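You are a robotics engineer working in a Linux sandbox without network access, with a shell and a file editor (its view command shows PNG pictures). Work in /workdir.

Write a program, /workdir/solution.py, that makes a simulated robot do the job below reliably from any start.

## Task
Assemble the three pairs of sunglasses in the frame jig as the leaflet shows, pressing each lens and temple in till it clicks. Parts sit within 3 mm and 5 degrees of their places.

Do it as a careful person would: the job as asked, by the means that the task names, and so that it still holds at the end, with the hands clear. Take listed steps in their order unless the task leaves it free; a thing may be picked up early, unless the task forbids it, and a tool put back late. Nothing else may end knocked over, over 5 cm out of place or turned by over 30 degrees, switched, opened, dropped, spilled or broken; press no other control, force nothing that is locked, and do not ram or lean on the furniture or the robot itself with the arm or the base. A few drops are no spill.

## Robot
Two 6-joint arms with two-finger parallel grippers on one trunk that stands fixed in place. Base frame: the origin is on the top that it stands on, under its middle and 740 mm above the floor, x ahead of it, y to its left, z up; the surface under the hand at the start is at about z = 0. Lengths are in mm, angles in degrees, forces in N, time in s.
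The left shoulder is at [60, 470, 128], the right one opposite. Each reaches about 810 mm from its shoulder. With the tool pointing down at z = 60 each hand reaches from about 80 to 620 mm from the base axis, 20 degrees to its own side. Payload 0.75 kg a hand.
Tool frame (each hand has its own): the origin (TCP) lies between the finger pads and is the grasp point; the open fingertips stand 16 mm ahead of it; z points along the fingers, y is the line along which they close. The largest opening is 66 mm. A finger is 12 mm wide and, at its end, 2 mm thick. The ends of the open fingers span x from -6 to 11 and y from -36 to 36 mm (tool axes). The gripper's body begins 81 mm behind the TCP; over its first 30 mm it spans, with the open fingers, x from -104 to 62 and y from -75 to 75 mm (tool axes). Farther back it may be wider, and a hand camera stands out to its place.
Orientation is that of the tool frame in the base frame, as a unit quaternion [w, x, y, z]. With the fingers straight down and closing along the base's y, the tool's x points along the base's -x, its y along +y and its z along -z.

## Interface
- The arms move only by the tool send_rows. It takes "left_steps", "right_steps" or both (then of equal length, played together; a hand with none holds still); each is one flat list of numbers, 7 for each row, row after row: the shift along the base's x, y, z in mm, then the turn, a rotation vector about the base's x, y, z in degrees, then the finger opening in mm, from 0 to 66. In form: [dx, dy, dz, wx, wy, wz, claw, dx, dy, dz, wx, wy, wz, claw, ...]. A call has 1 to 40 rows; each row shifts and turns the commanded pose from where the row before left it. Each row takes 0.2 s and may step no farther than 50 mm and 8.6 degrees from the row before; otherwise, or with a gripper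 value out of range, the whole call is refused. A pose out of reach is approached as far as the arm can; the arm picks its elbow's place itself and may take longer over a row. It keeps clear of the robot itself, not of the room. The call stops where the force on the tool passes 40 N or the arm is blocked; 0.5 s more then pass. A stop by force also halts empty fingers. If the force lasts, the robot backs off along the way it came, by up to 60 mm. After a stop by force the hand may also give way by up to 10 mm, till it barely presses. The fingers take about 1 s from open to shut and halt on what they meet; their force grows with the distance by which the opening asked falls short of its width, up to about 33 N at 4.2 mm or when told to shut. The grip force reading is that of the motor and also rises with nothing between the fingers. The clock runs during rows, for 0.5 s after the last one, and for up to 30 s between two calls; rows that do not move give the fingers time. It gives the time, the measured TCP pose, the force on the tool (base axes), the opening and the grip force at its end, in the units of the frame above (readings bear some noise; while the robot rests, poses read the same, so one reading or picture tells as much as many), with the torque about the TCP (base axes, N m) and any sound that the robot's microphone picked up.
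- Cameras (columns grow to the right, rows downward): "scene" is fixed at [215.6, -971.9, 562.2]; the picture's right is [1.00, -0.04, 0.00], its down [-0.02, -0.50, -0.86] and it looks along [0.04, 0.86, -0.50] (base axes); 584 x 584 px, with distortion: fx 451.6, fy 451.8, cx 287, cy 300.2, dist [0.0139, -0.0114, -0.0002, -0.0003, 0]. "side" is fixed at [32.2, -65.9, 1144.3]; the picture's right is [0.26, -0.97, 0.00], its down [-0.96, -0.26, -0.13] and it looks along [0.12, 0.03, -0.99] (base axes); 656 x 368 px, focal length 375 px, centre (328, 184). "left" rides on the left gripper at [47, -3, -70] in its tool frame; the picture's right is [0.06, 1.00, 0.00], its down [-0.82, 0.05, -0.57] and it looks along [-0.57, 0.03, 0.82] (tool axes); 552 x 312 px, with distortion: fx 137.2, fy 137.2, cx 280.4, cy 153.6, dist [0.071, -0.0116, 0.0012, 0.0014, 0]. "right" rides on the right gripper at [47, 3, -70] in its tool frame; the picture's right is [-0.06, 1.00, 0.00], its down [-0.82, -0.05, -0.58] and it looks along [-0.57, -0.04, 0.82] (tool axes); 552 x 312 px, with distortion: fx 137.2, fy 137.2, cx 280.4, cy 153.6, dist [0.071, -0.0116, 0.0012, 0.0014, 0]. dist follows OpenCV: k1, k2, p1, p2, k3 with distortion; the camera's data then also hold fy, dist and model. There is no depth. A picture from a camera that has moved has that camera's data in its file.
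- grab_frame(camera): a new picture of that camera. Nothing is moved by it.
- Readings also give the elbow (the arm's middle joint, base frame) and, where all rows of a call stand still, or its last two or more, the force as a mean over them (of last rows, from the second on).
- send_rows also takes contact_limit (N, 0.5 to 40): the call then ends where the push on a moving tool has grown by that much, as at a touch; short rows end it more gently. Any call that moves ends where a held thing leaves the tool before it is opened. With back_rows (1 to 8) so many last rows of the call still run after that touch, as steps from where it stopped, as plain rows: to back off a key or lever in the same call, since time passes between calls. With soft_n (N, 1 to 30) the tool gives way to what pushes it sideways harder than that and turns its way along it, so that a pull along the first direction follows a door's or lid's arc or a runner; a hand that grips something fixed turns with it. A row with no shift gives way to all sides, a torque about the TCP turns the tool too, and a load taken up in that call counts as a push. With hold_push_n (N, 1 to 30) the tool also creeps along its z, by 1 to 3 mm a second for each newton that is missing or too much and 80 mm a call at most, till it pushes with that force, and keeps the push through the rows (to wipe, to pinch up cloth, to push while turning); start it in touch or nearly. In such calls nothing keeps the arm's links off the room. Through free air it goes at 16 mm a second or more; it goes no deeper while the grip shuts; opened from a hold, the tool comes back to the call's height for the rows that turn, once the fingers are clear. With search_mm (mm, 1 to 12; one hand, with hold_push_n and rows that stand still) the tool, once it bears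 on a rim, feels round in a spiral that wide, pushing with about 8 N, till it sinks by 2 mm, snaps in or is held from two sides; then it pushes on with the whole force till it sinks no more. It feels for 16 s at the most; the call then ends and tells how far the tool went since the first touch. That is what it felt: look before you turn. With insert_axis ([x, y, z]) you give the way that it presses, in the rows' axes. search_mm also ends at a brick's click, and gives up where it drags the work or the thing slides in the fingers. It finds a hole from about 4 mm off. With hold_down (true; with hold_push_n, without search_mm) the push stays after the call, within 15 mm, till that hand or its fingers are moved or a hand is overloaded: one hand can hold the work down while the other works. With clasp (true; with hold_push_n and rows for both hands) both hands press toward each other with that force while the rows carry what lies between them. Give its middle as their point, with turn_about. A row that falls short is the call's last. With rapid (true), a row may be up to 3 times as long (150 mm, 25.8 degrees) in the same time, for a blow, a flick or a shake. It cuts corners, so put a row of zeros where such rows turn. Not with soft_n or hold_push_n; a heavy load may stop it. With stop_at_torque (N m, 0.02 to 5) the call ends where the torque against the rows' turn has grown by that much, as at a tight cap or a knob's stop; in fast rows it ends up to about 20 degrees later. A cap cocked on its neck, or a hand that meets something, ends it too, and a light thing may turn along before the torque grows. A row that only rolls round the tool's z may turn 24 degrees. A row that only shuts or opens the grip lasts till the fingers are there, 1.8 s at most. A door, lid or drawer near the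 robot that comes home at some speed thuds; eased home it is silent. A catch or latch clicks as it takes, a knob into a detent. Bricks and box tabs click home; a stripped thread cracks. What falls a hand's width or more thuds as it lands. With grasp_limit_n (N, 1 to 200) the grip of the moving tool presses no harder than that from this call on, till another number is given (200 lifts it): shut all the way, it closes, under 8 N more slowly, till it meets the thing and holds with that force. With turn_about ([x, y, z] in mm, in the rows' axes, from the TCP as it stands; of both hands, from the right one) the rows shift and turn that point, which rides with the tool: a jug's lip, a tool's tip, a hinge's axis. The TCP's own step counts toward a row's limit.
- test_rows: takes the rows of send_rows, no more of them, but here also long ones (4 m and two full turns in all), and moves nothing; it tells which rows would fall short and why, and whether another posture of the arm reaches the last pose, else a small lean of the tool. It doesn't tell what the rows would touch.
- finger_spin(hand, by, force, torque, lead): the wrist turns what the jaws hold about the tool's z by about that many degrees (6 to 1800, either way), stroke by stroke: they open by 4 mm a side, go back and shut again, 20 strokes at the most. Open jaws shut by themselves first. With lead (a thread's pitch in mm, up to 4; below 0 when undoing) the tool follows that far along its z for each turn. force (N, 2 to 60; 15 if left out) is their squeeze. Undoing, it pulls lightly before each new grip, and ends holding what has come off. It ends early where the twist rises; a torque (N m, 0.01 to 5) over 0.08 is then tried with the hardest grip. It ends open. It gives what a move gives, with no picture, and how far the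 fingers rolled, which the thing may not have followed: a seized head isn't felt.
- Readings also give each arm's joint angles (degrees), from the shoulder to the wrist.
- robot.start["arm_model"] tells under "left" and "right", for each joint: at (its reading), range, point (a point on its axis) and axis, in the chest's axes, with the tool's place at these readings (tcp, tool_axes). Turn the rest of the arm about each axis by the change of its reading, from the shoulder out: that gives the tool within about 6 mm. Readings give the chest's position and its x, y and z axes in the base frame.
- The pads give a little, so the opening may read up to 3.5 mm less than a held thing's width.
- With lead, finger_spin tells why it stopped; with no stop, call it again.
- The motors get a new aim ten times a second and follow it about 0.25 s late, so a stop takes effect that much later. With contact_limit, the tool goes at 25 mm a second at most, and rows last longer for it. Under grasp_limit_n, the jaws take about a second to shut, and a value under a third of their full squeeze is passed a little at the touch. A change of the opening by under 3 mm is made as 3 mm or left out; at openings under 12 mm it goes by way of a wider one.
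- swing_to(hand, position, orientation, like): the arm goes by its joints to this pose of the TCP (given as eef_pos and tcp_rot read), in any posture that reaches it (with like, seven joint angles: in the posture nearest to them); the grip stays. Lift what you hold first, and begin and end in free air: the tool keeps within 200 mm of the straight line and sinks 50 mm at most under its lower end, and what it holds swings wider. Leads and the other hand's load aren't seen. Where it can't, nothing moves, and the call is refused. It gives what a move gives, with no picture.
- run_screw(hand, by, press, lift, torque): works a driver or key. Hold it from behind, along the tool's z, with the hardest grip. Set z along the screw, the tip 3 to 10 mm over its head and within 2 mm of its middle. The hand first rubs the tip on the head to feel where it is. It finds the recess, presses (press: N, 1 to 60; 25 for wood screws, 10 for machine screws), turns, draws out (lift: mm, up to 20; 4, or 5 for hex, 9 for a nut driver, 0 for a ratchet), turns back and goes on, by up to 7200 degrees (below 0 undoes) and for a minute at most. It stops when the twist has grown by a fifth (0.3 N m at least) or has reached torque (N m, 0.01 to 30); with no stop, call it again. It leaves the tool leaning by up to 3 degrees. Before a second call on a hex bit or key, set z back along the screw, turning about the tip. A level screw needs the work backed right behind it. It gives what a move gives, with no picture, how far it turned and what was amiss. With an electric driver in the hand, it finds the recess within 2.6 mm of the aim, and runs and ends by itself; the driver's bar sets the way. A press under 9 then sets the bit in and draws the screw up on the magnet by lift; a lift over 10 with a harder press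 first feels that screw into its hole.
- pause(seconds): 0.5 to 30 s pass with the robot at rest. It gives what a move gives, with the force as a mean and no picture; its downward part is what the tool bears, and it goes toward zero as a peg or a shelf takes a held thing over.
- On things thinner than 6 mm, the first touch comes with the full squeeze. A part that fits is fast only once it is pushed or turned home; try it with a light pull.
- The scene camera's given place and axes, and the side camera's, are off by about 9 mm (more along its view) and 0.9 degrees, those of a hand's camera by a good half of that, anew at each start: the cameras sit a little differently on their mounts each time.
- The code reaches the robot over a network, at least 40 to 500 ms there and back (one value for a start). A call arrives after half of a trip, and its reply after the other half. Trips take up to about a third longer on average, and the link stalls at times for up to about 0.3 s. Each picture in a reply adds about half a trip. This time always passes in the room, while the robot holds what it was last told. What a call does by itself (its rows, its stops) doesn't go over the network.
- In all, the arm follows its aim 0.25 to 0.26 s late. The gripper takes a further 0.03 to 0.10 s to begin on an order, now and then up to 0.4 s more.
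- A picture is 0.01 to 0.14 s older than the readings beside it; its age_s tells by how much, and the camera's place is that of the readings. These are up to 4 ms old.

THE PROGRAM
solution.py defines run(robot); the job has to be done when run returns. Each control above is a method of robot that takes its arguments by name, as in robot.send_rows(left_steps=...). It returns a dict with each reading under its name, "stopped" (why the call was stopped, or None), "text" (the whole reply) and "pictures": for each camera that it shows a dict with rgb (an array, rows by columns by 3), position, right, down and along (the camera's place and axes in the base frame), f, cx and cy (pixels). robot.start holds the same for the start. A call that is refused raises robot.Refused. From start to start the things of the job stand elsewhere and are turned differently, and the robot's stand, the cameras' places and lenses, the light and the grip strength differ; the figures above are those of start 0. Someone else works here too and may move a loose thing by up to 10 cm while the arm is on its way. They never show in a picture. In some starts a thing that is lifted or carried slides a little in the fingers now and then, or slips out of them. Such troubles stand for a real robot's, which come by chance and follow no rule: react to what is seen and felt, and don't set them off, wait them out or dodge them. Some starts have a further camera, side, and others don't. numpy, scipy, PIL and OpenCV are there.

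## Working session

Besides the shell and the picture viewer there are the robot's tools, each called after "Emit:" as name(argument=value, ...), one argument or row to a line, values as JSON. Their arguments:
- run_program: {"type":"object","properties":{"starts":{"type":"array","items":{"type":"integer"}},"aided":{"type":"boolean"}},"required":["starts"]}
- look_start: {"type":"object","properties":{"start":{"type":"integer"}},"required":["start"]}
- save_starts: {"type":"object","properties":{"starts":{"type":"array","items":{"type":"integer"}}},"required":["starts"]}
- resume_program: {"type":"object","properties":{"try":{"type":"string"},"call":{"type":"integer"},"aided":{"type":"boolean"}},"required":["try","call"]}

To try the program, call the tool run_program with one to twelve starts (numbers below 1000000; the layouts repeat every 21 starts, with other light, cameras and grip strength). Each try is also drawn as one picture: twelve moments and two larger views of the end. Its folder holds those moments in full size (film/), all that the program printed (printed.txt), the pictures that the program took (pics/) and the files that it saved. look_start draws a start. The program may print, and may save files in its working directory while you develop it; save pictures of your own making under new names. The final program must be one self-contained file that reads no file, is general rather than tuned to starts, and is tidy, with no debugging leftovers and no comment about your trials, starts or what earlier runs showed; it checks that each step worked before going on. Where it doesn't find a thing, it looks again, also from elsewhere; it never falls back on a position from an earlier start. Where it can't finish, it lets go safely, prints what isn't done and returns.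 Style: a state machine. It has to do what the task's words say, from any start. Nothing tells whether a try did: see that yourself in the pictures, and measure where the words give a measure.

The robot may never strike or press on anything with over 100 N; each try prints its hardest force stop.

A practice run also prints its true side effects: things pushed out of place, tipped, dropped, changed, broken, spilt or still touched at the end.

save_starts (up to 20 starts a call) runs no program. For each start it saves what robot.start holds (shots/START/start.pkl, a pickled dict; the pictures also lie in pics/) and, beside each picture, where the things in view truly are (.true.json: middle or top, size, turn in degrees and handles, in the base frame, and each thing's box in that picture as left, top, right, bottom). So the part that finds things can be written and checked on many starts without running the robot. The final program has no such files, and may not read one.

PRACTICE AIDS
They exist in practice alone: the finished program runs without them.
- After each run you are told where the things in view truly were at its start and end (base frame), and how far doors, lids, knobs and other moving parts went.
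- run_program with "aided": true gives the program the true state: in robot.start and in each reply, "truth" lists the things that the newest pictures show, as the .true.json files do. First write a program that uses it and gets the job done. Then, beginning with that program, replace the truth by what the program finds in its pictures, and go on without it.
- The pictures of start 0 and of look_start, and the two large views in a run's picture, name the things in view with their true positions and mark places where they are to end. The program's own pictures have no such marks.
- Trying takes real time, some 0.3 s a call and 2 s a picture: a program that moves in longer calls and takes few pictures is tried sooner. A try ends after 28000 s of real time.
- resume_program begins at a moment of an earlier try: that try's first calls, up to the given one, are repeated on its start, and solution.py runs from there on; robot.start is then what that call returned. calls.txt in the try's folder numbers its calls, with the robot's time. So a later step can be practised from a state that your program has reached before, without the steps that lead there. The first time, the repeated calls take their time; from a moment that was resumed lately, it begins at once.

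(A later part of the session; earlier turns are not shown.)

```bash
cd /workdir; cat src/a_geometry.py src/b_models.py
```

```text
import copy
import itertools

import cv2
import numpy as np
from scipy.optimize import least_squares
from scipy.sparse.csgraph import dijkstra
from scipy.spatial import cKDTree
from scipy.spatial.transform import Rotation


# ---------------------------------------------------------------- poses (mm, degrees)

def frame(rotation=np.eye(3), position=(0, 0, 0)):
    pose = np.eye(4)
    pose[:3, :3], pose[:3, 3] = rotation, position
    return pose


def shift(x=0.0, y=0.0, z=0.0):
    return frame(position=(x, y, z))


def turn(axis, angle):
    c, s = np.cos(np.radians(angle)), np.sin(np.radians(angle))
    j, k = (axis + 1) % 3, (axis + 2) % 3
    pose = np.eye(4)
    pose[j, j], pose[j, k], pose[k, j], pose[k, k] = c, -s, s, c
    return pose


def rx(angle):
    return turn(0, angle)


def ry(angle):
    return turn(1, angle)


def rz(angle):
    return turn(2, angle)


def inverse(pose):
    return frame(pose[:3, :3].T, -pose[:3, :3].T @ pose[:3, 3])


def carry(pose, points):
    return np.asarray(points, float) @ pose[:3, :3].T + pose[:3, 3]


def nudged(pose, step):
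    """The pose shifted by step[:3] and turned by step[3:] about its own origin, in outer axes."""
    spin = cv2.Rodrigues(np.radians(np.asarray(step[3:6], float)))[0]
    return frame(spin @ pose[:3, :3], pose[:3, 3] + step[:3])


def difference(goal, pose):
    """The step with which nudged() takes pose to goal."""
    spin = Rotation.from_matrix(goal[:3, :3] @ pose[:3, :3].T).as_rotvec(degrees=True)
    return np.r_[goal[:3, 3] - pose[:3, 3], spin]


def heading(vector):
    return np.degrees(np.arctan2(vector[1], vector[0]))


def norm(vectors):
    return np.linalg.norm(vectors, axis=-1)


def unit(vectors):
    return vectors / np.maximum(norm(vectors)[..., None], 1e-9)


def box(xs, ys, zs):
    return np.array(list(itertools.product(xs, ys, zs)), float)


def information(*spreads):
    return np.diag(1 / np.square(np.array(spreads, float)))


# ---------------------------------------------------------------- arm kinematics

UPPER_ARM, ELBOW_OFFSET, FOREARM, HAND = 300.0, 59.6, 300.0, 199.85
JOINT_LOW = np.array([-170, -98, 14, -165, 12, -168.0])
JOINT_HIGH = np.array([170, 66, 170, 165, 121, 168.0])
DOWN = ry(180)
FLANGE = ry(90)


def links(shoulder, q):
    """Frames at the elbow, the wrist and the tool."""
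    elbow = frame(position=shoulder) @ rz(q[0]) @ ry(q[1]) @ shift(ELBOW_OFFSET, 0, UPPER_ARM)
    wrist = elbow @ ry(q[2] - 90) @ shift(FOREARM) @ rx(q[3]) @ ry(q[4]) @ rx(q[5])
    return elbow, wrist, wrist @ shift(HAND) @ FLANGE


def forward(shoulder, q):
    return links(shoulder, q)[2]


def backward(shoulder, pose):
    """Joint angles for a tool pose, elbow up and wrist bent down; None out of reach."""
    wrist = pose[:3, 3] - HAND * pose[:3, 2] - shoulder
    upper, span = np.hypot(UPPER_ARM, ELBOW_OFFSET), norm(wrist)
    if not 20 < span < upper + FOREARM:
        return None
    crank = np.degrees(np.arctan2(ELBOW_OFFSET, UPPER_ARM))
    at_shoulder = np.degrees(np.arccos((upper**2 + span**2 - FOREARM**2) / (2 * upper * span)))
    at_elbow = np.degrees(np.arccos((upper**2 + FOREARM**2 - span**2) / (2 * upper * FOREARM)))
    q1 = heading(wrist)
    q2 = heading([wrist[2], norm(wrist[:2])]) - at_shoulder - crank
    q3 = 180 - at_elbow + crank
    m = (rz(q1) @ ry(q2 + q3 - 90))[:3, :3].T @ pose[:3, :3] @ FLANGE[:3, :3].T
    q5 = np.degrees(np.arccos(np.clip(m[0, 0], -1, 1)))
    return np.array([q1, q2, q3, heading([-m[2, 0], m[1, 0]]), q5, heading([m[0, 2], m[0, 1]])])


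def jacobian(shoulder, q):
    """Shift (mm) and turn (degrees) of the tool for a degree of each joint."""
    pose = forward(shoulder, q)
    return np.array([difference(forward(shoulder, q + 0.001 * step), pose) for step in np.eye(6)]).T / 0.001


def between(start, goal, count):
    """Poses evenly spaced on the straight way, the goal included."""
    step = difference(goal, start)
    return [nudged(start, step * k / count) for k in range(1, count + 1)]


def steps_needed(start, goal, length, angle):
    step = difference(goal, start)
    return int(np.ceil(max(norm(step[:3]) / length, norm(step[3:]) / angle, 1e-6)))
# ---------------------------------------------------------------- shapes of the things

def oval(harmonics, angles):
    """Points of a closed curve given by the Fourier terms of its radius."""
    radius = harmonics[0] + sum(c * np.cos(k * angles) + s * np.sin(k * angles)
                                for k, (c, s) in enumerate(harmonics[1:], 1))
    return np.c_[radius * np.cos(angles), radius * np.sin(angles)]


def level(points, height):
    return np.c_[points, np.full(len(points), height)]


def prism(profile, ys):
    """Corners of an (x, z) profile drawn out along y."""
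    return np.array([(x, y, z) for y in ys for x, z in profile], float)


def tube(sections):
    """Convex pieces between a row of cross-sections."""
    return [np.r_[a, b] for a, b in zip(sections, sections[1:])]


def mirrored(pieces, side):
    return [piece * [1, side, 1] for piece in pieces]


def skin(xs, ys, zs, spacing):
    """Points on the faces of a box."""
    points = box(*[np.linspace(a, b, int(np.ceil((b - a) / spacing)) + 1) for a, b in (xs, ys, zs)])
    return points[((points == points.min(0)) | (points == points.max(0))).any(1)]


# The jig's frame: origin at mat level under the middle station, x towards the fronts' top edge.
JIG_TOP, EYE_CENTRE = 12.0, 34.5
STATIONS = {"red": 80.0, "brown": 0.0, "black": -80.0}
LENS_COLOURS = {"red": "grey", "brown": "orange", "black": "green"}
PRINTED_EYE = (27.67, (0, 0.72), (-2.32, -0.37), (-1.57, 0.01), (-0.89, 0.01), (0.47, -0.12), (0.28, 0.08), (0.1, 0))
JIG_PLATE = box((-125.3, 122.7), (-97, 97), (0, JIG_TOP))
SEATS = [box((station - 1, station + 23), (65 * side, 78 * side), (JIG_TOP, 20))
         for station in STATIONS.values() for side in (1, -1)]

POST_TOP, POSTS = 23.3, box((-76, 0, 76), (-37, 37), [0])
TRAY = [box((-105, 105), (-68, 68), (0, 6))] + [box((-10, 10), (-10, 10), (6, POST_TOP)) + post for post in POSTS]
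REST = [box((-115, 115), (-80, 80), (0, 6.5))] + [box((-108, 108), (y - 3.5, y + 3.5), (6, 18)) for y in (-58, -11, 11, 58)]
HOLDER = [box((-100, 100), (-40, 40), (0, 34))]
LEAFLET, LEAFLET_LEAN = [box((0, 60), (-210, 210), (0, 290))], 22.0
TRUNK = [box((-80, 62), (-62, 62), (0, 40)), box((-80, 35), (-35, 35), (0, 700))]
PEDESTAL = [box((-200, 102), (-102, 102), (0, 14)), box((-60, 60), (-60, 60), (0, 170))]


def printed_lines():
    angles = np.linspace(0, 2 * np.pi, 44, endpoint=False)
    ring, ahead = oval(PRINTED_EYE, angles), oval(PRINTED_EYE, angles + 0.01)
    points, tangents = [], []
    for station, side in itertools.product(STATIONS.values(), (-1, 1)):
        points.append(level((ring + [station, EYE_CENTRE]) * [1, side], JIG_TOP))
        tangents.append(level(unit(ahead - ring) * [1, side], 0))
    return np.concatenate(points), np.concatenate(tangents)


# A front lies on its face, its left eye at +y. A lens has the axes of its front.
EYE = (20.08, (-0.6, 0.71), (-2.73, -0.43), (-1.29, -0.03), (-0.74, 0.12), (0.55, -0.14), (0.44, 0.08), (0.14, 0))
AROUND = np.linspace(0, 2 * np.pi, 29)
RIM_TOP, LENS_THICKNESS, SOCKET_MOUTH = 5.7, 2.5, np.array([10.9, 66.4, 11.8])


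def eye_ring(outward):
    """The edge of the left eye's opening, moved outward by some millimetres."""
    normals = unit(oval(EYE, AROUND + 0.01) - oval(EYE, AROUND - 0.01))[:, ::-1] * [1, -1]
    return oval(EYE, AROUND) + normals * np.reshape(outward, (-1, 1))


def front_pieces():
    wall = 6.46 + 0.98 * np.cos(AROUND) + 0.28 * np.cos(2 * AROUND) - 0.19 * np.cos(3 * AROUND)
    profile = [(0, 0.7), (0.9, 0), (wall - 1, 0), (wall, 3.1), (wall, 4.8),
               (wall - 0.85, RIM_TOP), (1.8, RIM_TOP), (0, 2.4)]
    rim = np.stack([level(eye_ring(outward) + [0, EYE_CENTRE], z) for outward, z in profile], 1)
    bridge = [prism([(x + 3 * np.cos(a), 3 + 3.6 * np.sin(a)) for a in np.radians(np.arange(0, 360, 45))], [y])
              for x, y in ((11.2, 0), (10.9, 4), (9.5, 9.5))]
    hinge = [box((5.6, 16.2), (62.5, 70.3), (0, SOCKET_MOUTH[2])), box((5.6, 16.2), (60, 62.5), (0, 6.5))]
    nose_pad = np.array([(-4.9, 8.9, 10.5), (-9.1, 12.2, 8.3), (-0.5, 6.9, 7.3), (-9, 9.8, 7.5), (0, 9.5, 5), (-15, 14, 5)])
    half = tube(rim) + tube(bridge) + hinge + [nose_pad]
    return half + mirrored(half, -1)


def front_spine():
    half = np.r_[level(eye_ring(3.3)[1:] + [0, EYE_CENTRE], 3), [(11, 2.5, 3), (11, 66.5, 3), (11, 66.5, 8)]]
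    return np.r_[half, half * [1, -1, 1]]


def lens_pieces(side):
    ring = eye_ring(0.6)
    return mirrored([np.r_[level(ring, 0), level(ring, LENS_THICKNESS)]], side)


def lens_spine(side):
    return level(np.r_[eye_ring(-3)[1:], 0.65 * eye_ring(0)[1::2]] * [1, side], 1.2)


# A temple stands on its plug, its hook towards -x. Knots of the right one: x, y, z, half width, half thickness.
TEMPLE = np.array([(0, 0, 12, 4.1, 1.8), (0, 0.15, 35, 3.75, 1.7), (0, 0.6, 55, 3.3, 1.65), (0, 1.3, 72, 2.9, 1.6),
                   (0, 2.15, 85, 2.6, 1.55), (-0.6, 2.95, 94, 2.45, 1.5), (-2.55, 3.8, 102, 2.4, 1.55),
                   (-5.95, 4.8, 110, 2.4, 1.6), (-11.05, 6, 118, 2.7, 1.65), (-17.55, 7.25, 126, 3.1, 1.7),
                   (-24.65, 8.8, 134, 3.6, 1.8), (-34.4, 11.05, 144.8, 3.55, 1.6)])
PLUG_LENGTH = 6.0


def temple_pieces(side):
    across = unit(np.gradient(TEMPLE[:, :3] * [1, 0, 1], axis=0))[:, ::-1] * [1, 0, -1]
    octagon = [(1, 0.7), (0.78, 1), (-0.78, 1), (-1, 0.7), (-1, -0.7), (-0.78, -1), (0.78, -1), (1, -0.7)]
    arm = np.stack([TEMPLE[:, :3] + u * across * TEMPLE[:, 3:4] + v * TEMPLE[:, 4:] * [0, 1, 0] for u, v in octagon], 1)
    metal = [box((-2.8, 2.8), (-1.3, 1.3), (0, PLUG_LENGTH)), box((-4.3, 4.3), (-2.3, 2.3), (PLUG_LENGTH, 12))]
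    return mirrored(metal + tube(arm), -side)


def temple_spine(side):
    heights = np.arange(2, 145, 3.5)
    return np.stack([np.interp(heights, np.r_[0, TEMPLE[:, 2]], np.r_[0, TEMPLE[:, k]]) for k in range(3)], 1) * [1, -side, 1]


# The hand, in the tool's frame.
FINGERTIP, SHUT_OVERLAP, PAD_MIDDLE = 16.9, 2.1, 3.6
FINGER = [
    np.r_[box((-1.44, 8.58), (-0.13, 1.82), [FINGERTIP]),
          [(-31.2, 8.29, -65.8), (13.2, 8.29, -65.8), (18.7, 23.92, -33.7), (-15.4, 23.92, -29.8), (14.6, 23.92, -65.8)]],
    prism([(17.7, -58.7), (21.2, -58.0), (23.9, -56.4), (25.4, -54.8), (26.5, -52.9), (27.1, -50.8),
           (27.4, -48.3), (26.9, -45.5), (25.4, -42.5), (16.6, -33.2)], (12, 26.51)),
    box((-0.4, 19.6), (12, 26.51), (-71.8, -54.8)),
]
FINGER_SKIN = np.r_[
    np.concatenate([skin((-1.5 - 0.36 * back, 8.6 + 0.2 * back), (0.1 * back, 1.8 + 0.47 * back),
                         (FINGERTIP - back,) * 2, 3.5 + 0.2 * back) for back in (0, 3, 7, 12, 18, 26, 35, 45)]),
    skin((-31, 28), (8, 27), (-70, -38), 16), skin((-26, 26), (0, 42), (-84, -68), 18)]
HAND_BOXES = [((-30, 30), (-75, 75), (-111, -81)), ((30, 62), (-14, 14), (-96, -64)),
              ((-106, -52), (-23, 23), (-145, -95)), ((-52, -30), (-18, 18), (-145, -111)),
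              ((-30, 30), (-30, 30), (-222, -111))]
HAND_SKIN = np.concatenate([skin(*limits, 16) for limits in HAND_BOXES])
FOREARM_SKIN = skin((40, FOREARM), (-32, 32), (-25, 25), 26)


def fingers(opening):
    half = (opening if opening > 0.3 else -SHUT_OVERLAP) / 2
    return [(piece + [0, half, 0]) * [1, side, 1] for side in (1, -1) for piece in FINGER]


def finger_skin(opening):
    half = FINGER_SKIN + [0, opening / 2, 0]
    return np.r_[half, half * [1, -1, 1]]
```

```bash
cd /workdir; cat src/c_vision.py src/d_arm.py
```

```text
# ---------------------------------------------------------------- pictures

def whole(image):
    """Mask of all of a picture but its border."""
    return np.pad(np.ones((image.shape[0] - 4, image.shape[1] - 4), np.uint8), 2)


class Shot:
    """A picture with its lens; pose is the camera's best known pose in the base frame."""

    def __init__(self, picture):
        self.rgb = np.asarray(picture["rgb"], np.float32)
        self.focal = np.array([picture["f"], picture.get("fy", picture["f"])])
        self.centre = np.array([picture["cx"], picture["cy"]])
        self.distortion = np.array(picture.get("dist", np.zeros(5)), float)
        u, _, v = np.linalg.svd(np.array([picture[k] for k in ("right", "down", "along")]).T)
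        self.pose = frame(u @ v, picture["position"])
        self.free = whole(self.rgb)

    def flat(self, points):
        """Points on the ideal picture plane at distance 1."""
        local = (points - self.pose[:3, 3]) @ self.pose[:3, :3]
        return local[..., :2] / np.maximum(local[..., 2:], 1.0)

    def bend(self, flat):
        k1, k2, p1, p2, k3 = self.distortion
        x, y = np.clip(flat[..., 0], -30, 30), np.clip(flat[..., 1], -30, 30)
        r2 = np.minimum(x * x + y * y, 5.0)
        gain = 1 + r2 * (k1 + r2 * (k2 + r2 * k3))
        bent = np.stack([x * gain + 2 * p1 * x * y + p2 * (r2 + 2 * x * x),
                         y * gain + 2 * p2 * x * y + p1 * (r2 + 2 * y * y)], -1)
        return bent * self.focal + self.centre

    def pixels(self, points):
        return self.bend(self.flat(points))

    def sample(self, pixels, image=None):
        """Values at a two-dimensional array of pixels."""
        image = self.rgb if image is None else image
        return cv2.remap(image, pixels.astype(np.float32), None, cv2.INTER_LINEAR)

    def sees(self, pixels, mask=None):
        mask = self.free if mask is None else mask
        column = np.clip(np.rint(pixels[..., 0]), 0, mask.shape[1] - 1).astype(int)
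        row = np.clip(np.rint(pixels[..., 1]), 0, mask.shape[0] - 1).astype(int)
        return mask[row, column] > 0

    def cover(self, pieces, pose, margin=0):
        """Mask of the pixels that convex pieces cover."""
        mask = np.zeros_like(self.free)
        steps = np.linspace(0, 1, 4, endpoint=False)[:, None]
        for piece in pieces:
            flat = np.clip(self.flat(carry(pose, piece)), -30, 30).astype(np.float32)
            hull = cv2.convexHull(flat)[:, 0]
            rim = hull[:, None] + steps * (np.roll(hull, -1, 0) - hull)[:, None]
            cv2.fillPoly(mask, [np.rint(self.bend(rim.reshape(-1, 2))).astype(np.int32)], 1)
        return cv2.dilate(mask, np.ones((2 * margin + 1,) * 2, np.uint8))


def greenness(rgb):
    return rgb[..., 1] - 0.65 * rgb[..., 0] - 0.35 * rgb[..., 2]


def is_mat(rgb):
    return greenness(rgb) > 0.2 * rgb[..., 1] + 4


# ---------------------------------------------------------------- fitting models to pictures

def outline_edges(shot, pieces, corners, spacing):
    """Places on the outline of a union of convex pieces: two corners each and the first one's share."""
    flat = (np.clip(shot.flat(corners), -4, 4) * shot.focal).astype(np.float32)
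    low = flat.min(0) - 3
    canvas = np.zeros(np.ceil(2 * (flat.max(0) + 3 - low))[::-1].astype(int), np.uint8)
    starts, ends, first = [], [], 0
    for piece in pieces:
        hull = first + cv2.convexHull(flat[first:first + len(piece)], returnPoints=False)[:, 0]
        cv2.fillConvexPoly(canvas, np.rint(32 * (flat[hull] - low)).astype(np.int32), 1, shift=4)
        starts.append(hull)
        ends.append(np.roll(hull, -1))
        first += len(piece)
    starts, ends = np.concatenate(starts), np.concatenate(ends)
    marks = np.cumsum(norm(flat[ends] - flat[starts])) / spacing
    places = np.arange(0.5, marks[-1])
    edge = np.searchsorted(marks, places)
    share = ((marks[edge] - places) / np.diff(marks, prepend=0)[edge])[:, None]
    a, b = starts[edge], ends[edge]
    along = unit(flat[b] - flat[a])
    beside = share * flat[a] + (1 - share) * flat[b] + 1.3 * along[:, ::-1] * [1, -1]
    column, row = np.rint(2 * (beside - low)).astype(int).T
    keep = (canvas[row, column] == 0) & (np.abs(flat[np.c_[a, b]]).max((1, 2)) < 3.9 * shot.focal[0])
    return a[keep], b[keep], share[keep]


def silhouette(shot, pieces, pose, spacing=3.0):
    """Points on the outline of a union of convex pieces, with tangents that run clockwise."""
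    corners = carry(pose, np.concatenate(pieces))
    a, b, share = outline_edges(shot, pieces, corners, spacing)
    return share * corners[a] + (1 - share) * corners[b], unit(corners[b] - corners[a])


def search_lines(shot, points, tangents, kind, reach, mask=None):
    """Candidate edges on short lines across an outline: their offsets (pixels) and strengths.

    Kinds: a "dark" thing on any ground, a "pale" thing on the mat, a thin printed "line".
    """
    pixels = shot.pixels(points)
    slopes = np.stack([shot.pixels(points + 0.1 * axis) - pixels for axis in np.eye(3)], -1) * 10
    along = unit(np.einsum("nij,nj->ni", slopes, tangents))
    across = along[:, ::-1] * [1, -1]
    keep = shot.sees(pixels + 2 * across, mask) & shot.sees(pixels - 2 * across, mask)
    points, pixels, slopes, along, across = (a[keep] for a in (points, pixels, slopes, along, across))
    if len(points) == 0:
        return None
    offsets = np.arange(-reach - 3, reach + 3.1, 0.5)
    lines = pixels[:, None] + offsets[:, None] * across[:, None]
    colours = sum(shot.sample(lines + side * along[:, None]) for side in (-1, 0, 1)) / 3
    colours = cv2.GaussianBlur(colours, (7, 1), 1.0)
    light = colours[..., 1]
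    if kind == "line":
        flanks = np.minimum(light[:, :-8], light[:, 8:])
        signal = (light[:, :-8] + light[:, 8:] - 2 * light[:, 4:-4]) / (flanks + 20) / 0.06
        signal = signal * (flanks > light[:, 4:-4]) * ~is_mat(colours[:, 4:-4])
    else:
        green, on_mat = greenness(colours), is_mat(colours[:, 8:])
        signal = (green[:, 5:-3] - green[:, 3:-5]) / (0.12 * np.maximum(green[:, 8:], 0) + 1.5) * on_mat
        if kind == "dark":
            signal += (light[:, 5:-3] - light[:, 3:-5]) / (0.1 * light[:, 8:] + 3) * ~on_mat
    before, middle, after = signal[:, :-2], signal[:, 1:-1], signal[:, 2:]
    peak = (middle > before) & (middle >= after) & (middle > 0.4) & shot.sees(lines[:, 5:-5], mask)
    fine = 0.25 * (after - before) / np.maximum(2 * middle - before - after, 1e-6)
    strength = np.where(peak, middle**2 / (middle**2 + 1), 0)
    return points, np.einsum("ni,nij->nj", across, slopes), offsets[5:-5] + peak * fine, strength


class Model:
    """A rigid thing: convex pieces with an outline of some kind, and printed lines."""

    def __init__(self, pieces, kind="dark", lines=None, spacing=3.0):
        self.pieces, self.kind, self.lines, self.spacing = pieces, kind, lines, spacing

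    def observe(self, shot, pose, reach, mask=None):
        """Groups of search lines, each with whether its outline may look swollen by blur."""
        outline = silhouette(shot, self.pieces, pose, self.spacing)
        groups = [(search_lines(shot, *outline, self.kind, reach, mask), 1.0)]
        if self.lines is not None:
            points, tangents = carry(pose, self.lines[0]), self.lines[1] @ pose[:3, :3].T
            groups.append((search_lines(shot, points, tangents, "line", reach, mask), 0.0))
        return [(*group, swells) for group, swells in groups if group is not None]


class Fit:
    def __init__(self, pose, score=0.0, count=0, certainty=np.zeros((6, 6))):
        self.pose, self.score, self.count, self.certainty = pose, score, count, certainty


def fit(observe, pose, prior, widths=(4, 2, 1, 0.7), centre=None):
    """Pose at which a model's outline lies on the pictures' edges, drawn towards a prior.

    observe(pose, reach) gives the groups of search lines; widths (pixels) go from coarse to fine.
    The score is the share of the outline that found an edge.
    """
    centre = pose if centre is None else centre
    result = Fit(pose)
    for width in widths:
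        groups = observe(pose, np.ceil(2.2 * width + 0.4))
        if sum(len(group[0]) for group in groups) < 8:
            return Fit(pose)
        points, slopes, offsets, strength = (np.concatenate([g[k] for g in groups]) for k in range(4))
        swelling = np.concatenate([np.tile(g[4] * row, (len(g[0]), 1))
                                   for g, row in zip(groups, np.eye(len(groups)))])
        jacobian = np.c_[slopes, np.radians(np.cross(points - pose[:3, 3], slopes)), swelling]
        pull = np.eye(jacobian.shape[1]) * 30
        pull[:6, :6] = prior
        goal = np.r_[difference(centre, pose), np.zeros(len(groups))]
        step = np.zeros(len(goal))
        for _ in range(5):
            near = strength * np.exp(-0.5 * ((offsets - (jacobian @ step)[:, None]) / width) ** 2)
            total = near.sum(1)
            target = (near * offsets).sum(1) / (total + 1e-9)
            found = total / (total + 0.15)
            weighted = jacobian.T * (found / width**2)
            normal = weighted @ jacobian
            step = np.linalg.solve(normal + pull, weighted @ target + pull @ goal)
        pose = nudged(pose, step)
        result = Fit(pose, float(np.minimum(found / 0.8, 1).mean()), len(points), normal[:6, :6])
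    return result


# ---------------------------------------------------------------- searching in views from above

class Chart:
    """A level grid of cells on which pictures are laid out as if seen from straight above."""

    def __init__(self, xs, ys, cell):
        self.cell = cell
        self.grid = np.stack(np.meshgrid(np.arange(*xs, cell), np.arange(*ys, cell), indexing="ij"), -1)

    def points(self, height):
        return np.dstack([self.grid, np.full(self.grid.shape[:2], height)])

    def view(self, shot, height, image=None):
        """The picture's values at the cells, and which cells it shows."""
        pixels = shot.pixels(self.points(height))
        return shot.sample(pixels, image), shot.sees(pixels)

    def sweep(self, layers, stamps, yaws):
        """Best score and its yaw at each cell; each layer has a stamp of points and weights."""
        best, best_yaw = np.full(self.grid.shape[:2], -np.inf), np.zeros(self.grid.shape[:2])
        for yaw in yaws:
            total = 0
            for layer, (points, weights) in zip(layers, stamps):
                cells = np.rint(points @ rz(yaw)[:2, :2].T / self.cell).astype(int)
                reach = np.abs(cells).max(0)
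                kernel = np.zeros(2 * reach + 1, np.float32)
                np.add.at(kernel, tuple((cells + reach).T), weights)
                total = total + cv2.filter2D(np.float32(layer), -1, kernel, borderType=cv2.BORDER_CONSTANT)
            best, best_yaw = np.maximum(best, total), np.where(total > best, yaw, best_yaw)
        return best, best_yaw

    def peaks(self, score, yaw, count, apart):
        """The highest peaks, each as its score and a pose on the mat."""
        size = 2 * int(apart / self.cell) + 1
        rows, columns = np.nonzero(score >= cv2.dilate(score, np.ones((size, size), np.uint8)))
        order = np.argsort(-score[rows, columns])[:count]
        return [(score[r, c], shift(*self.grid[r, c]) @ rz(yaw[r, c])) for r, c in zip(rows[order], columns[order])]


def edge_stamp(corners, band):
    """Stamp of a rectangle: plus just inside its edges, minus just outside."""
    low, high = corners[:, :2].min(0), corners[:, :2].max(0)
    points = box(*[np.arange(a - band, b + band, 1.5) for a, b in zip(low, high)], [0])[:, :2]
    depth = np.minimum(points - low, high - points).min(1)
    rim = np.abs(depth) < band
    return points[rim], np.sign(depth[rim]) / rim.sum()


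def paleness(rgb):
    """1 on the white and grey fixtures, -1 on the mat, 0 on the rest."""
    mat = is_mat(rgb)
    return np.where(mat, -1.0, (rgb.min(-1) > 100) * 1.0)


def find_fingers(shot, opening):
    """Coarse shift of the fingers from their nominal place before the camera, by the edges of their tips."""
    points, tangents = silhouette(shot, fingers(opening), np.eye(4), 2.5)
    near_tip = (points[:, 2] > -12) | ((points[:, 0] < -2) & (points[:, 2] > -25))
    points, tangents = points[near_tip], tangents[near_tip]
    across = 1.3 * unit(np.cross(tangents, points - shot.pose[:3, 3]))
    light = np.log(cv2.GaussianBlur(shot.rgb[..., 1], None, 1.2) + 10)
    sideways = np.arange(-16, 16.1, 1.6)
    shifts = box(sideways, sideways, np.arange(-30, 30.1, 2.0)) @ shot.pose[:3, :3].T
    moved = points + shifts[:, None]
    contrast = shot.sample(shot.pixels(moved + across), light) - shot.sample(shot.pixels(moved - across), light)
    return shift(*shifts[np.clip(contrast, -0.4, 0.4).sum(1).argmax()])


def fit_fingers(shots, pose):
    """Pose of the fingers in pictures whose poses are given in the tool's frame."""
    def observe(pose, reach):
        groups = []
        for shot in shots:
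            points, tangents = silhouette(shot, fingers(shot.opening), pose, 4.0)
            blade = points[:, 2] - pose[2, 3] > -53
            groups.append(search_lines(shot, points[blade], tangents[blade], "dark", reach))
        return [(*group, 1.0) for group in groups if group is not None]
    return fit(observe, pose, information(5, 5, 5, 0.6, 0.6, 0.6), (5, 4, 3, 2, 1, 0.7, 0.7), np.eye(4))


def fit_jig(shot, guess):
    return fit(lambda pose, reach: JIG.observe(shot, pose, reach), guess,
               information(15, 15, 12, 3, 3, 4), (4, 3, 2, 1.5, 1, 0.7))


def find_jig(shot):
    """Fit of the jig anywhere in a picture."""
    chart = Chart((-280, 320), (-400, 400), 3.0)
    rgb, seen = chart.view(shot, JIG_TOP + 3)
    blue = (rgb[..., 2] - rgb[..., 0] > 0.35 * rgb[..., 2] + 5) & (rgb[..., 2] > 1.1 * rgb[..., 1])
    seats = np.concatenate([box(station + np.arange(-1, 24, 3), side * np.arange(66, 79, 3), [0])[:, :2]
                            for station in STATIONS.values() for side in (-1, 1)])
    score, yaw = chart.sweep([paleness(rgb) * seen, blue & seen],
                             [edge_stamp(JIG_PLATE, 12), (seats, 1.5 / len(seats))], np.arange(-24, 25, 2))
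    fits = [fit_jig(shot, guess) for _, guess in chart.peaks(score, yaw, 2, 30)]
    return max(fits, key=lambda found: found.score * (found.count > 150))


JIG = Model([JIG_PLATE], "pale", printed_lines(), 6.0)
# ---------------------------------------------------------------- an arm

class Setback(Exception):
    """A step did not go as planned and has to be tried anew."""


FRICTION_BAND = np.array([0.18, 0.9, 0.45, 0.2, 0.2, 0.2])
CREEP = np.array([0.17, 0.03, 0.1, 0.2, 0.2, 0.2])
JOINT_STIFFNESS = np.array([43.0, 265.0, 227.0, 78.0, 37.0, 10.4])
STEP_NOISE = np.array([0.04, 0.06, 0.06, 0.15, 0.07, 0.15])
OPEN, MID_REACH = 66.0, 350.0


class Friction:
    """Running estimate of how the joints follow their aims.

    A joint only creeps until its aim lies beyond a lead plus or minus a band. Whenever the tool is
    told to turn, it also takes up a small unknown twist, which stays as long as it is only shifted.
    """

    def __init__(self):
        self.state = np.r_[0, -1.3, -0.4, 0, 0, 0, FRICTION_BAND, 0, 0, 0]
        self.spread = np.diag(np.r_[0.4 * FRICTION_BAND, 0.3 * FRICTION_BAND, 0, 0, 0] ** 2)

    def gap(self, way):
        return self.state[:6] + way * self.state[6:12]

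    def disturb(self, drift, twist=0.0):
        if twist:
            self.state[12:] = self.spread[12:] = self.spread[:, 12:] = 0
        self.spread += np.diag(np.r_[drift * FRICTION_BAND * [0.3, 1, 1, 1, 1, 0.3], 0.3 * drift * FRICTION_BAND, [twist] * 3] ** 2)

    def pull(self, gaps, twisting):
        return gaps + twisting @ self.state[12:] - self.state[:6]

    def response(self, gaps, twisting):
        """How far the joints will move; twisting tells how a twist of the tool changes their aims."""
        pull, band = self.pull(gaps, twisting), self.state[6:12]
        return pull - (1 - CREEP) * np.clip(pull, -band, band)

    def slack(self, gaps, twisting):
        """How far the aims could grow before the joints move."""
        return np.maximum(self.state[6:12] - self.pull(gaps, twisting), 0)

    def learn(self, gaps, twisting, moved, noise):
        pull, band = self.pull(gaps, twisting), self.state[6:12]
        way = np.where(np.abs(moved) > CREEP * band + 1.5 * noise, np.sign(moved), np.sign(pull) * (np.abs(pull) > band))
        share = np.where(way == 0, CREEP, 1)
        rows = np.c_[-np.diag(share), -np.diag(way * (1 - CREEP)), share[:, None] * twisting]
        gain = self.spread @ rows.T @ np.linalg.inv(rows @ self.spread @ rows.T + np.diag(noise**2))
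        self.state += gain @ (moved - share * pull + way * (1 - CREEP) * band)
        self.state[6:12] = np.clip(self.state[6:12], 0.4 * FRICTION_BAND, 2.5 * FRICTION_BAND)
        self.spread -= gain @ rows @ self.spread


class Arm:
    """One arm with its camera. Poses are true ones in the jig's frame, joints are as they are read."""

    def __init__(self, robot, side):
        self.robot, self.side, self.sign = robot, side, 1 if side == "left" else -1
        start = robot.start
        self.shoulder = np.add(start["chest position"], start["arm_model"][side]["point"][1])
        self.mount, self.offsets, self.friction = shift(-MID_REACH), np.zeros(6), Friction()
        self.claw, self.load, self.grip, self.other = OPEN, None, np.eye(4), None
        self.note(start)
        self.command = self.read_pose
        self.view = Shot(start["pictures"][side])
        self.read_camera = self.camera = inverse(self.read_pose) @ self.view.pose

    def note(self, reply):
        w, x, y, z = reply[self.side + "_tcp_rot"]
        self.read_pose = frame(Rotation.from_quat([x, y, z, w]).as_matrix(), reply[self.side + "_eef_pos"])
        q = backward(self.shoulder, self.read_pose)
        angles = np.delete(reply[self.side + "_joint angles"], 2) * np.where([1, 0, 0, 1, 0, 1], -self.sign, 1)
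        slopes = jacobian(self.shoulder, q)
        self.q = q + np.linalg.solve(slopes.T @ slopes + 0.7 * np.eye(6), 0.7 * np.clip(angles - q, -0.5, 0.5))
        self.opening, self.reply = reply[self.side + "_grip_width"], reply

    def hear(self, reply):
        self.note(reply)
        self.other.note(reply)

    def place(self, q):
        return self.mount @ forward(self.shoulder, q + self.offsets)

    @property
    def pose(self):
        return self.place(self.q)

    @property
    def aim(self):
        return backward(self.shoulder, self.command)

    def joints(self, pose):
        """Joints for a pose; None where it is out of reach."""
        q = backward(self.shoulder, inverse(self.mount) @ pose)
        if q is None or (q - self.offsets < JOINT_LOW).any() or (q - self.offsets > JOINT_HIGH).any():
            return None
        return q - self.offsets

    def reach(self, pose):
        q = self.joints(pose)
        if q is None:
            raise Setback(f"the {self.side} arm cannot reach that far")
        return q

    def bulk(self, q):
        """Points on the hand's body and the forearm."""
        elbow, _, tool = links(self.shoulder, q + self.offsets)
        return carry(self.mount, np.r_[carry(tool, HAND_SKIN), carry(elbow @ ry(q[2] - 90), FOREARM_SKIN)])

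    def body(self, q):
        """Points on the forearm, the hand, its fingers and its load."""
        points = finger_skin(self.claw if self.load is None else self.opening)
        if self.load is not None:
            points = np.r_[points, carry(inverse(self.grip), self.load.spine)]
        return np.r_[self.bulk(q), carry(self.place(q), points)]

    def anchor(self):
        """Gives the arm an absolute goal where it is, so that its commanded pose is known exactly."""
        goal = forward(self.shoulder, self.q + self.friction.gap(0))
        x, y, z, w = Rotation.from_matrix(goal[:3, :3]).as_quat().tolist()
        try:
            self.hear(self.robot.swing_to(hand=self.side, position=goal[:3, 3].tolist(), orientation=[w, x, y, z],
                                          like=self.reply[self.side + "_joint angles"]))
            self.command = self.read_pose if self.reply["stopped"] else goal
        except self.robot.Refused:
            pass

    def send(self, commands, **options):
        """Sends one row for each commanded pose; tells whether all of them ran."""
        for first in range(0, len(commands), 40):
            poses = [self.command, *commands[first:first + 40]]
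            rows = [float(v) for a, b in zip(poses, poses[1:]) for v in (*difference(b, a), self.claw)]
            self.hear(self.robot.send_rows(**{self.side + "_steps": rows}, **options))
            self.command = self.read_pose if self.reply["stopped"] else poses[-1]
            if self.reply["stopped"]:
                return False
        return True

    def play(self, aims, **options):
        return self.send([forward(self.shoulder, aim) for aim in aims], **options)

    def paced(self, aims, length=45.0, angle=8.2):
        """The aims with as many between them as the limits of a row ask for."""
        rows, last = [], self.aim
        for aim in aims:
            ways = [forward(self.shoulder, q) for q in np.linspace(last, aim, 9)]
            longest = np.max([(norm(step[:3]) / length, norm(step[3:]) / angle)
                              for step in map(difference, ways[1:], ways)])
            rows += list(np.linspace(last, aim, int(8 * longest) + 2)[1:])
            last = aim
        return rows

    def drive(self, aims, length=45.0):
        self.friction.disturb(0.1, 0.25)
        if not self.play(self.paced(aims, length)):
            raise Setback(f"the {self.side} arm was stopped on its way")

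    def travel(self, waypoints):
        """A quick move by the joints through free air."""
        before = [self.q, *waypoints][-2]
        way = np.sign(waypoints[-1] - before) * (np.abs(waypoints[-1] - before) > FRICTION_BAND)
        aims = [q + self.friction.gap(0) for q in waypoints[:-1]] + 2 * [waypoints[-1] + self.friction.gap(way)]
        self.drive(aims, 45.0 if self.load is None else 32.0)
        self.friction.disturb(0.35)
        twisting = np.linalg.inv(jacobian(self.shoulder, self.q))[:, 3:]
        self.friction.learn(self.aim - before, twisting, self.q - before, 0.35 * FRICTION_BAND + 0.1)

    def line(self, goal, pace):
        """Joints along the straight way to a pose, and the way each joint turns there."""
        poses = between(self.pose, goal, steps_needed(self.pose, goal, pace, pace / 2))
        path = np.array([self.q] + [self.reach(pose) for pose in poses])
        return path, np.clip(np.diff(path, axis=0) * len(poses) / 0.04, -1, 1)

    def glide(self, goal, pace=6.0, force=None):
        """A straight move in which each joint's aim leads it by its friction, ending in a push if one is given."""
        path, ways = self.line(goal, pace)
        aims = [q + self.friction.gap(way) for q, way in zip(path, [ways[0], *ways])]
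        if force is not None:
            aims += list(aims[-1] + np.linspace(0, 1, 2 + int(norm(force) / 3))[1:, None] * self.strain(force))
        self.drive(aims + aims[-1:])

    def strain(self, force):
        """The turn of the joints' aims with which the fingertips exert a force."""
        slopes = jacobian(self.shoulder, self.q)
        levers = slopes[:3] + np.radians(np.cross(slopes[3:].T, FINGERTIP * self.read_pose[:3, 2])).T
        return np.degrees(np.degrees(levers.T @ (force @ self.mount[:3, :3])) / 1000 / JOINT_STIFFNESS)

    def relax(self):
        """Puts each aim in the middle of its joint's band, so that the arm neither presses nor creeps."""
        self.drive([self.q + self.friction.gap(0)])

    def inch(self, point, miss, weights=(1, 1, 0.3), free=True):
        """One small shift of the command, chosen so that a point on the tool makes up for a miss.

        The shoulder is kept bearing on its friction, so that the tool can go on sinking evenly.
        """
        aiming = np.linalg.inv(jacobian(self.shoulder, self.aim))
        slopes = np.array([carry(self.place(self.q + 0.01 * step), point) for step in np.eye(6)]).T
        slopes = 100 * (slopes - carry(self.pose, point)[:, None])
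        before, gaps, random = self.q, self.aim - self.q, np.random.default_rng(0)
        best = np.zeros(3)
        for spread in (10, 4, 1.5, 0.5, 0.15):
            shifts = np.r_[[best], best + random.normal(0, spread, (2000, 3))]
            ahead = gaps + shifts @ aiming[:, :3].T
            moves, slack = self.friction.response(ahead, aiming[:, 3:]), self.friction.slack(ahead, aiming[:, 3:])
            cost = norm(np.c_[(moves @ slopes.T - miss) * weights, 0.05 * shifts, 0.12 * moves * norm(slopes.T), 6 * slack[:, 1]])
            best = shifts[np.where(norm(shifts) > 1.1, cost, np.inf).argmin()]
        print('      expect',self.friction.response(gaps + aiming[:, :3] @ best, aiming[:, 3:]),best)  # dev
        if not self.send([shift(*best) @ self.command] * 2):
            raise Setback(f"the {self.side} arm was stopped on its way")
        print('      moved ',self.q-before)  # dev
        if free:
            self.friction.disturb(0.04)
            self.friction.learn(self.aim - before, aiming[:, 3:], self.q - before, STEP_NOISE)

    def sink(self, point, goal, step=1.2):
        """Lowers a point on the tool to its goal's height in small steps, steering it over the goal."""
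        for _ in range(25):
            miss = goal - carry(self.pose, point)
            if miss[2] > -0.5:
                break
            self.inch(point, np.maximum(miss, [-np.inf, -np.inf, min(-step, miss[2] / 3)]))
            print('   sink',carry(self.pose, point)-goal)  # dev
        return goal - carry(self.pose, point)

    def set_claw(self, claw, rows=3, **options):
        """Opens or shuts the fingers while the arm stands still."""
        self.claw = claw
        self.send([self.command] * rows, **options)

    def look(self):
        """A picture with the fingers masked out."""
        shot = Shot(self.robot.grab_frame(camera=self.side)["pictures"][self.side])
        shot.q, shot.opening, shot.tool = self.q, self.opening, self.pose
        shot.pose = shot.tool @ self.camera
        shot.free &= 1 - shot.cover(fingers(self.opening), shot.tool, 2)
        return shot

    def foresee(self, tool):
        """The camera as it would stand with the tool in a pose, and what its fingers would leave free."""
        shot = copy.copy(self.view)
        shot.pose = tool @ self.camera
        shot.free = self.view.free & 1 - shot.cover(fingers(self.claw if self.load is None else self.opening), tool, 2)
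        return shot


def viewpoint(target, distance, yaw, tilt=0.0, lean=0.0):
    """Tool pose from which the camera has a clear sight of a point."""
    return shift(*target) @ rz(yaw) @ DOWN @ ry(-tilt) @ rx(lean) @ shift(0.1 * distance - 47, 0, 70 - distance)
```

```bash
cd /workdir; cat src/e_calibration.py src/f_room.py
```

```text
# ---------------------------------------------------------------- calibration on the fingers and the jig

def in_tool_frame(arm, shot):
    bare = copy.copy(shot)
    bare.pose, bare.free = arm.read_camera, whole(shot.rgb)
    return bare


def calibrate_camera(arm, shots):
    """Finds where the camera truly sits on the hand."""
    shots = [in_tool_frame(arm, shot) for shot in shots]
    found = fit_fingers(shots, find_fingers(shots[0], shots[0].opening))
    if found.score > 0.6:
        arm.camera = inverse(found.pose) @ arm.read_camera
    return found.score > 0.6


def sighting(shot, found):
    """What a fit of the jig tells: the joints, the jig's pose before the camera, and its weight."""
    spread = np.linalg.inv(found.certainty + 1e-6 * np.eye(6)) + np.diag([0.15, 0.15, 0.15, 0.04, 0.04, 0.04]) ** 2
    axes = np.kron(np.eye(2), found.pose[:3, :3])
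    return shot.q, inverse(shot.pose) @ found.pose, np.linalg.cholesky(np.linalg.inv(spread)).T @ axes


def calibrate_joints(arm, sightings):
    """Finds the arm's place beside the jig and the zero of its joints."""
    q, seen, _ = sightings[0]
    first = forward(arm.shoulder, q) @ arm.camera @ seen
    spreads = np.array([50, 50, 1.0, 20, 0.4, 0.6, 3.0, 2.0, 4.0])

    def mount(x):
        return inverse(shift(first[0, 3] + x[0], first[1, 3] + x[1], x[2]) @ rz(heading(first[:3, 0]) + x[3]))

    def misses(x):
        jigs = [mount(x) @ forward(arm.shoulder, q + np.r_[0, x[4:]]) @ arm.camera @ seen for q, seen, _ in sightings]
        return np.concatenate([s[2] @ difference(jig, np.eye(4)) for s, jig in zip(sightings, jigs)] + [x / spreads])

    x = least_squares(misses, np.zeros(9), loss="soft_l1", f_scale=2.0).x
    arm.mount, arm.offsets = mount(x), np.r_[0, x[4:]]
    return np.sqrt(np.mean(misses(x) ** 2))


CALIBRATION_VIEWS = [  # point on the jig, distance, yaw, tilt, lean and finger opening, for the right arm
    ((0, 0, 12), 210, 110, 18, 0, 45), ((-20, 20, 12), 200, 90, 58, 0, 25), ((20, 0, 12), 200, 45, 35, 0, 66),
    ((0, -20, 12), 200, -10, 30, 0, 35), ((-50, -30, 12), 190, 10, 0, -12, 15), ((-20, 0, 12), 170, 70, 10, 0, 66)]


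def first_sighting(room, arm):
    """Looks for the jig from high up, at one place after another."""
    for x, y, yaw in ((0, 0, 60), (-20, -90, 45), (-20, 90, 75), (-80, 0, 20)):
        q = arm.joints(viewpoint((x, y, 0), 330, -arm.sign * yaw, 12))
        if q is not None:
            room.go(arm, q)
            shot = arm.look()
            found = find_jig(shot)
            if found.score > 0.55 and found.count > 150:
                return shot, found
    raise Setback("the jig is not to be seen")


def calibrate(room, arm):
    """Measures the camera's place against the fingers, and the arm's against the jig."""
    arm.claw = OPEN
    shots = [arm.look()]
    calibrate_camera(arm, shots)
    shot, found = first_sighting(room, arm)
    seen = [(shot, found)]
    calibrate_joints(arm, [sighting(shot, found)])
    for target, distance, yaw, tilt, lean, claw in CALIBRATION_VIEWS:
        mirror = -arm.sign
        q = arm.joints(viewpoint(np.multiply(target, (1, mirror, 1)), distance, mirror * yaw, tilt, mirror * lean))
        if q is None:
            continue
        arm.claw = claw
        room.go(arm, q)
        shot = arm.look()
        shots.append(shot)
        found = fit_jig(shot, np.eye(4))
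        if found.score < 0.7:
            found = max(found, find_jig(shot), key=lambda each: each.score)
        if found.score > 0.55:
            seen.append((shot, found))
            calibrate_joints(arm, [sighting(*pair) for pair in seen])
    if not calibrate_camera(arm, shots) or len(seen) < 4 or calibrate_joints(arm, [sighting(*pair) for pair in seen]) > 5:
        raise Setback(f"the {arm.side} arm's measures of the jig do not agree")
    print("calibrated", arm.side, len(seen), calibrate_joints(arm, [sighting(*pair) for pair in seen]), arm.offsets, difference(inverse(arm.mount), np.eye(4)), [round(f.score, 2) for _, f in seen])  # dev
# ---------------------------------------------------------------- the parts, and keeping clear of things

class Part:
    """A front, a lens or a temple; side is 1 for a left one and -1 for a right one."""

    def __init__(self, kind, colour, side=0, pose=None):
        self.kind, self.colour, self.pose, self.done = kind, colour, pose, False
        self.set_side(side)

    def set_side(self, side):
        self.side = side
        if self.kind == "front":
            self.model, self.spine = Model(front_pieces()), front_spine()
        elif self.kind == "lens":
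            self.model, self.spine = Model(lens_pieces(side)), lens_spine(side)
        else:
            self.model, self.spine = Model(temple_pieces(side)), temple_spine(side)

    def __str__(self):
        return f"{self.colour} pair's {('', 'left ', 'right ')[self.side]}{self.kind}"


PART_RADIUS, ARM_RADIUS, FAR = 3.3, 9.0, 30.0


class Room:
    """What stands where, and ways for the arms between it."""

    def __init__(self, arms):
        self.arms, self.parts = arms, []
        arms[0].other, arms[1].other = arms[1], arms[0]
        self.fixtures = {"jig": (np.eye(4), [JIG_PLATE] + SEATS)}

    def relief(self):
        """A function that gives the height of the fixtures under points."""
        chart = Chart(*WORKPLACE, 2.0)
        cells, heights = chart.points(0), np.zeros(chart.grid.shape[:2])
        for name, (pose, pieces) in self.fixtures.items():
            for piece in pieces:
                if name == "leaflet":
                    pose, piece = pose @ ry(-LEAFLET_LEAN), piece * [9, 1, 1]
                heights = np.maximum(heights, covered(cells, pose, piece, 0) * piece[:, 2].max())

        def floor(points):
            index = np.clip(np.rint((points[..., :2] - chart.grid[0, 0]) / chart.cell), 0, np.subtract(heights.shape, 1))
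            return heights[tuple(np.moveaxis(index.astype(int), -1, 0))]
        return floor

    def gauge(self, arm, skip=()):
        """A function that gives the distance of points, up to a limit, from all but the arm and the skipped things."""
        other = arm.other
        blocks = [*self.fixtures.values(), (arm.mount, TRUNK), (other.mount @ shift(*other.shoulder[:2]), PEDESTAL),
                  (arm.mount @ shift(*arm.shoulder[:2]), PEDESTAL)]
        blocks = [(inverse(pose), np.min(pieces, 1), np.max(pieces, 1)) for pose, pieces in blocks]
        things = [carry(part.pose, part.spine) for part in self.parts
                  if part.pose is not None and part not in skip and part not in (arm.load, other.load)]
        trees = [(cKDTree(np.concatenate(things)), PART_RADIUS)] if things else []
        if other not in skip:
            trees.append((cKDTree(other.body(other.q)), ARM_RADIUS))

        def distance(points):
            nearest = np.minimum(points[:, 2], FAR)
            for into, low, high in blocks:
                local = carry(into, points)
                near = ((local > low.min(0) - FAR) & (local < high.max(0) + FAR)).all(1)
                if near.any():
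                    beyond = np.maximum(low - local[near, None], local[near, None] - high)
                    gaps = norm(np.maximum(beyond, 0)) + np.minimum(beyond.max(-1), 0)
                    nearest[near] = np.minimum(nearest[near], gaps.min(1))
            for tree, radius in trees:
                nearest = np.minimum(nearest, tree.query(points, distance_upper_bound=radius + FAR)[0] - radius)
            return nearest
        return distance

    @staticmethod
    def is_free(arm, start, goal, distance, margin):
        """Whether a move by the joints keeps the margin, or near its ends as much as these have."""
        bodies = [arm.body(q) for q in np.linspace(start, goal, 4)]
        length = 3 * norm(np.diff(bodies, axis=0)).max()
        count, ends = int(length / margin) + 2, [distance(bodies[0]).min(), distance(bodies[-1]).min()]
        for k in sorted(range(1, count), key=lambda k: -(k & -k)):
            way = length * k / count
            needed = min(margin, ends[0] - 2 + 0.15 * way, ends[1] - 2 + 0.15 * (length - way))
            if distance(arm.body(start + (goal - start) * k / count)).min() < max(needed, 1):
                return False
        return True

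    @staticmethod
    def escapes(arm, q):
        """Joints with the tool higher, drawn back, or drawn in towards the shoulder."""
        pose, up = arm.place(q), np.array([0, 0, 1.0])
        inward, back = unit((carry(arm.mount, arm.shoulder) - pose[:3, 3]) * [1, 1, 0]), -pose[:3, 2]
        moves = [height * up for height in (35, 80, 150)] + [60 * back, 130 * back, 90 * inward + 50 * up, 60 * inward + 170 * up]
        reached = [arm.joints(shift(*move) @ pose) for move in moves]
        return [each for each in reached if each is not None] + [q - [0, angle, 0, 0, 0, 0] for angle in (5, 12, 24)]

    def route(self, arm, goal, skip=()):
        """Waypoints of a free way to the goal's joints."""
        distance = self.gauge(arm, skip)
        spare = [home(arm), *self.escapes(arm, arm.q), *self.escapes(arm, goal)]
        for margin in (20, 10):
            stops = np.array([arm.q, goal] + [q for q in spare if distance(arm.body(q)).min() > margin])
            costs, free = effort(stops[:, None], stops) + 8, set()
            while True:
                total, previous = dijkstra(costs, indices=1, return_predecessors=True)
                if np.isinf(total[0]):
                    break
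                path = [0]
                while path[-1] != 1:
                    path.append(previous[path[-1]])
                for a, b in zip(path, path[1:]):
                    if (a, b) not in free and not self.is_free(arm, stops[a], stops[b], distance, margin):
                        costs[a, b] = costs[b, a] = 0
                        break
                    free.add((a, b))
                else:
                    return list(stops[path[1:]])
        raise Setback(f"the {arm.side} arm finds no free way")

    def go(self, arm, goal, skip=()):
        arm.travel(self.route(arm, arm.reach(goal) if goal.ndim == 2 else goal, skip))

    def park(self, arm):
        if np.abs(arm.q - home(arm)).max() > 5:
            self.go(arm, home(arm))
            arm.anchor()


def effort(start, goal):
    return np.abs(goal - start) @ [1.5, 1.5, 1, 0.5, 0.5, 0.4]


def home(arm):
    """Joints with the hand high up and out of the other arm's way."""
    return backward(arm.shoulder, shift(300, arm.sign * 420, 250) @ DOWN)
```

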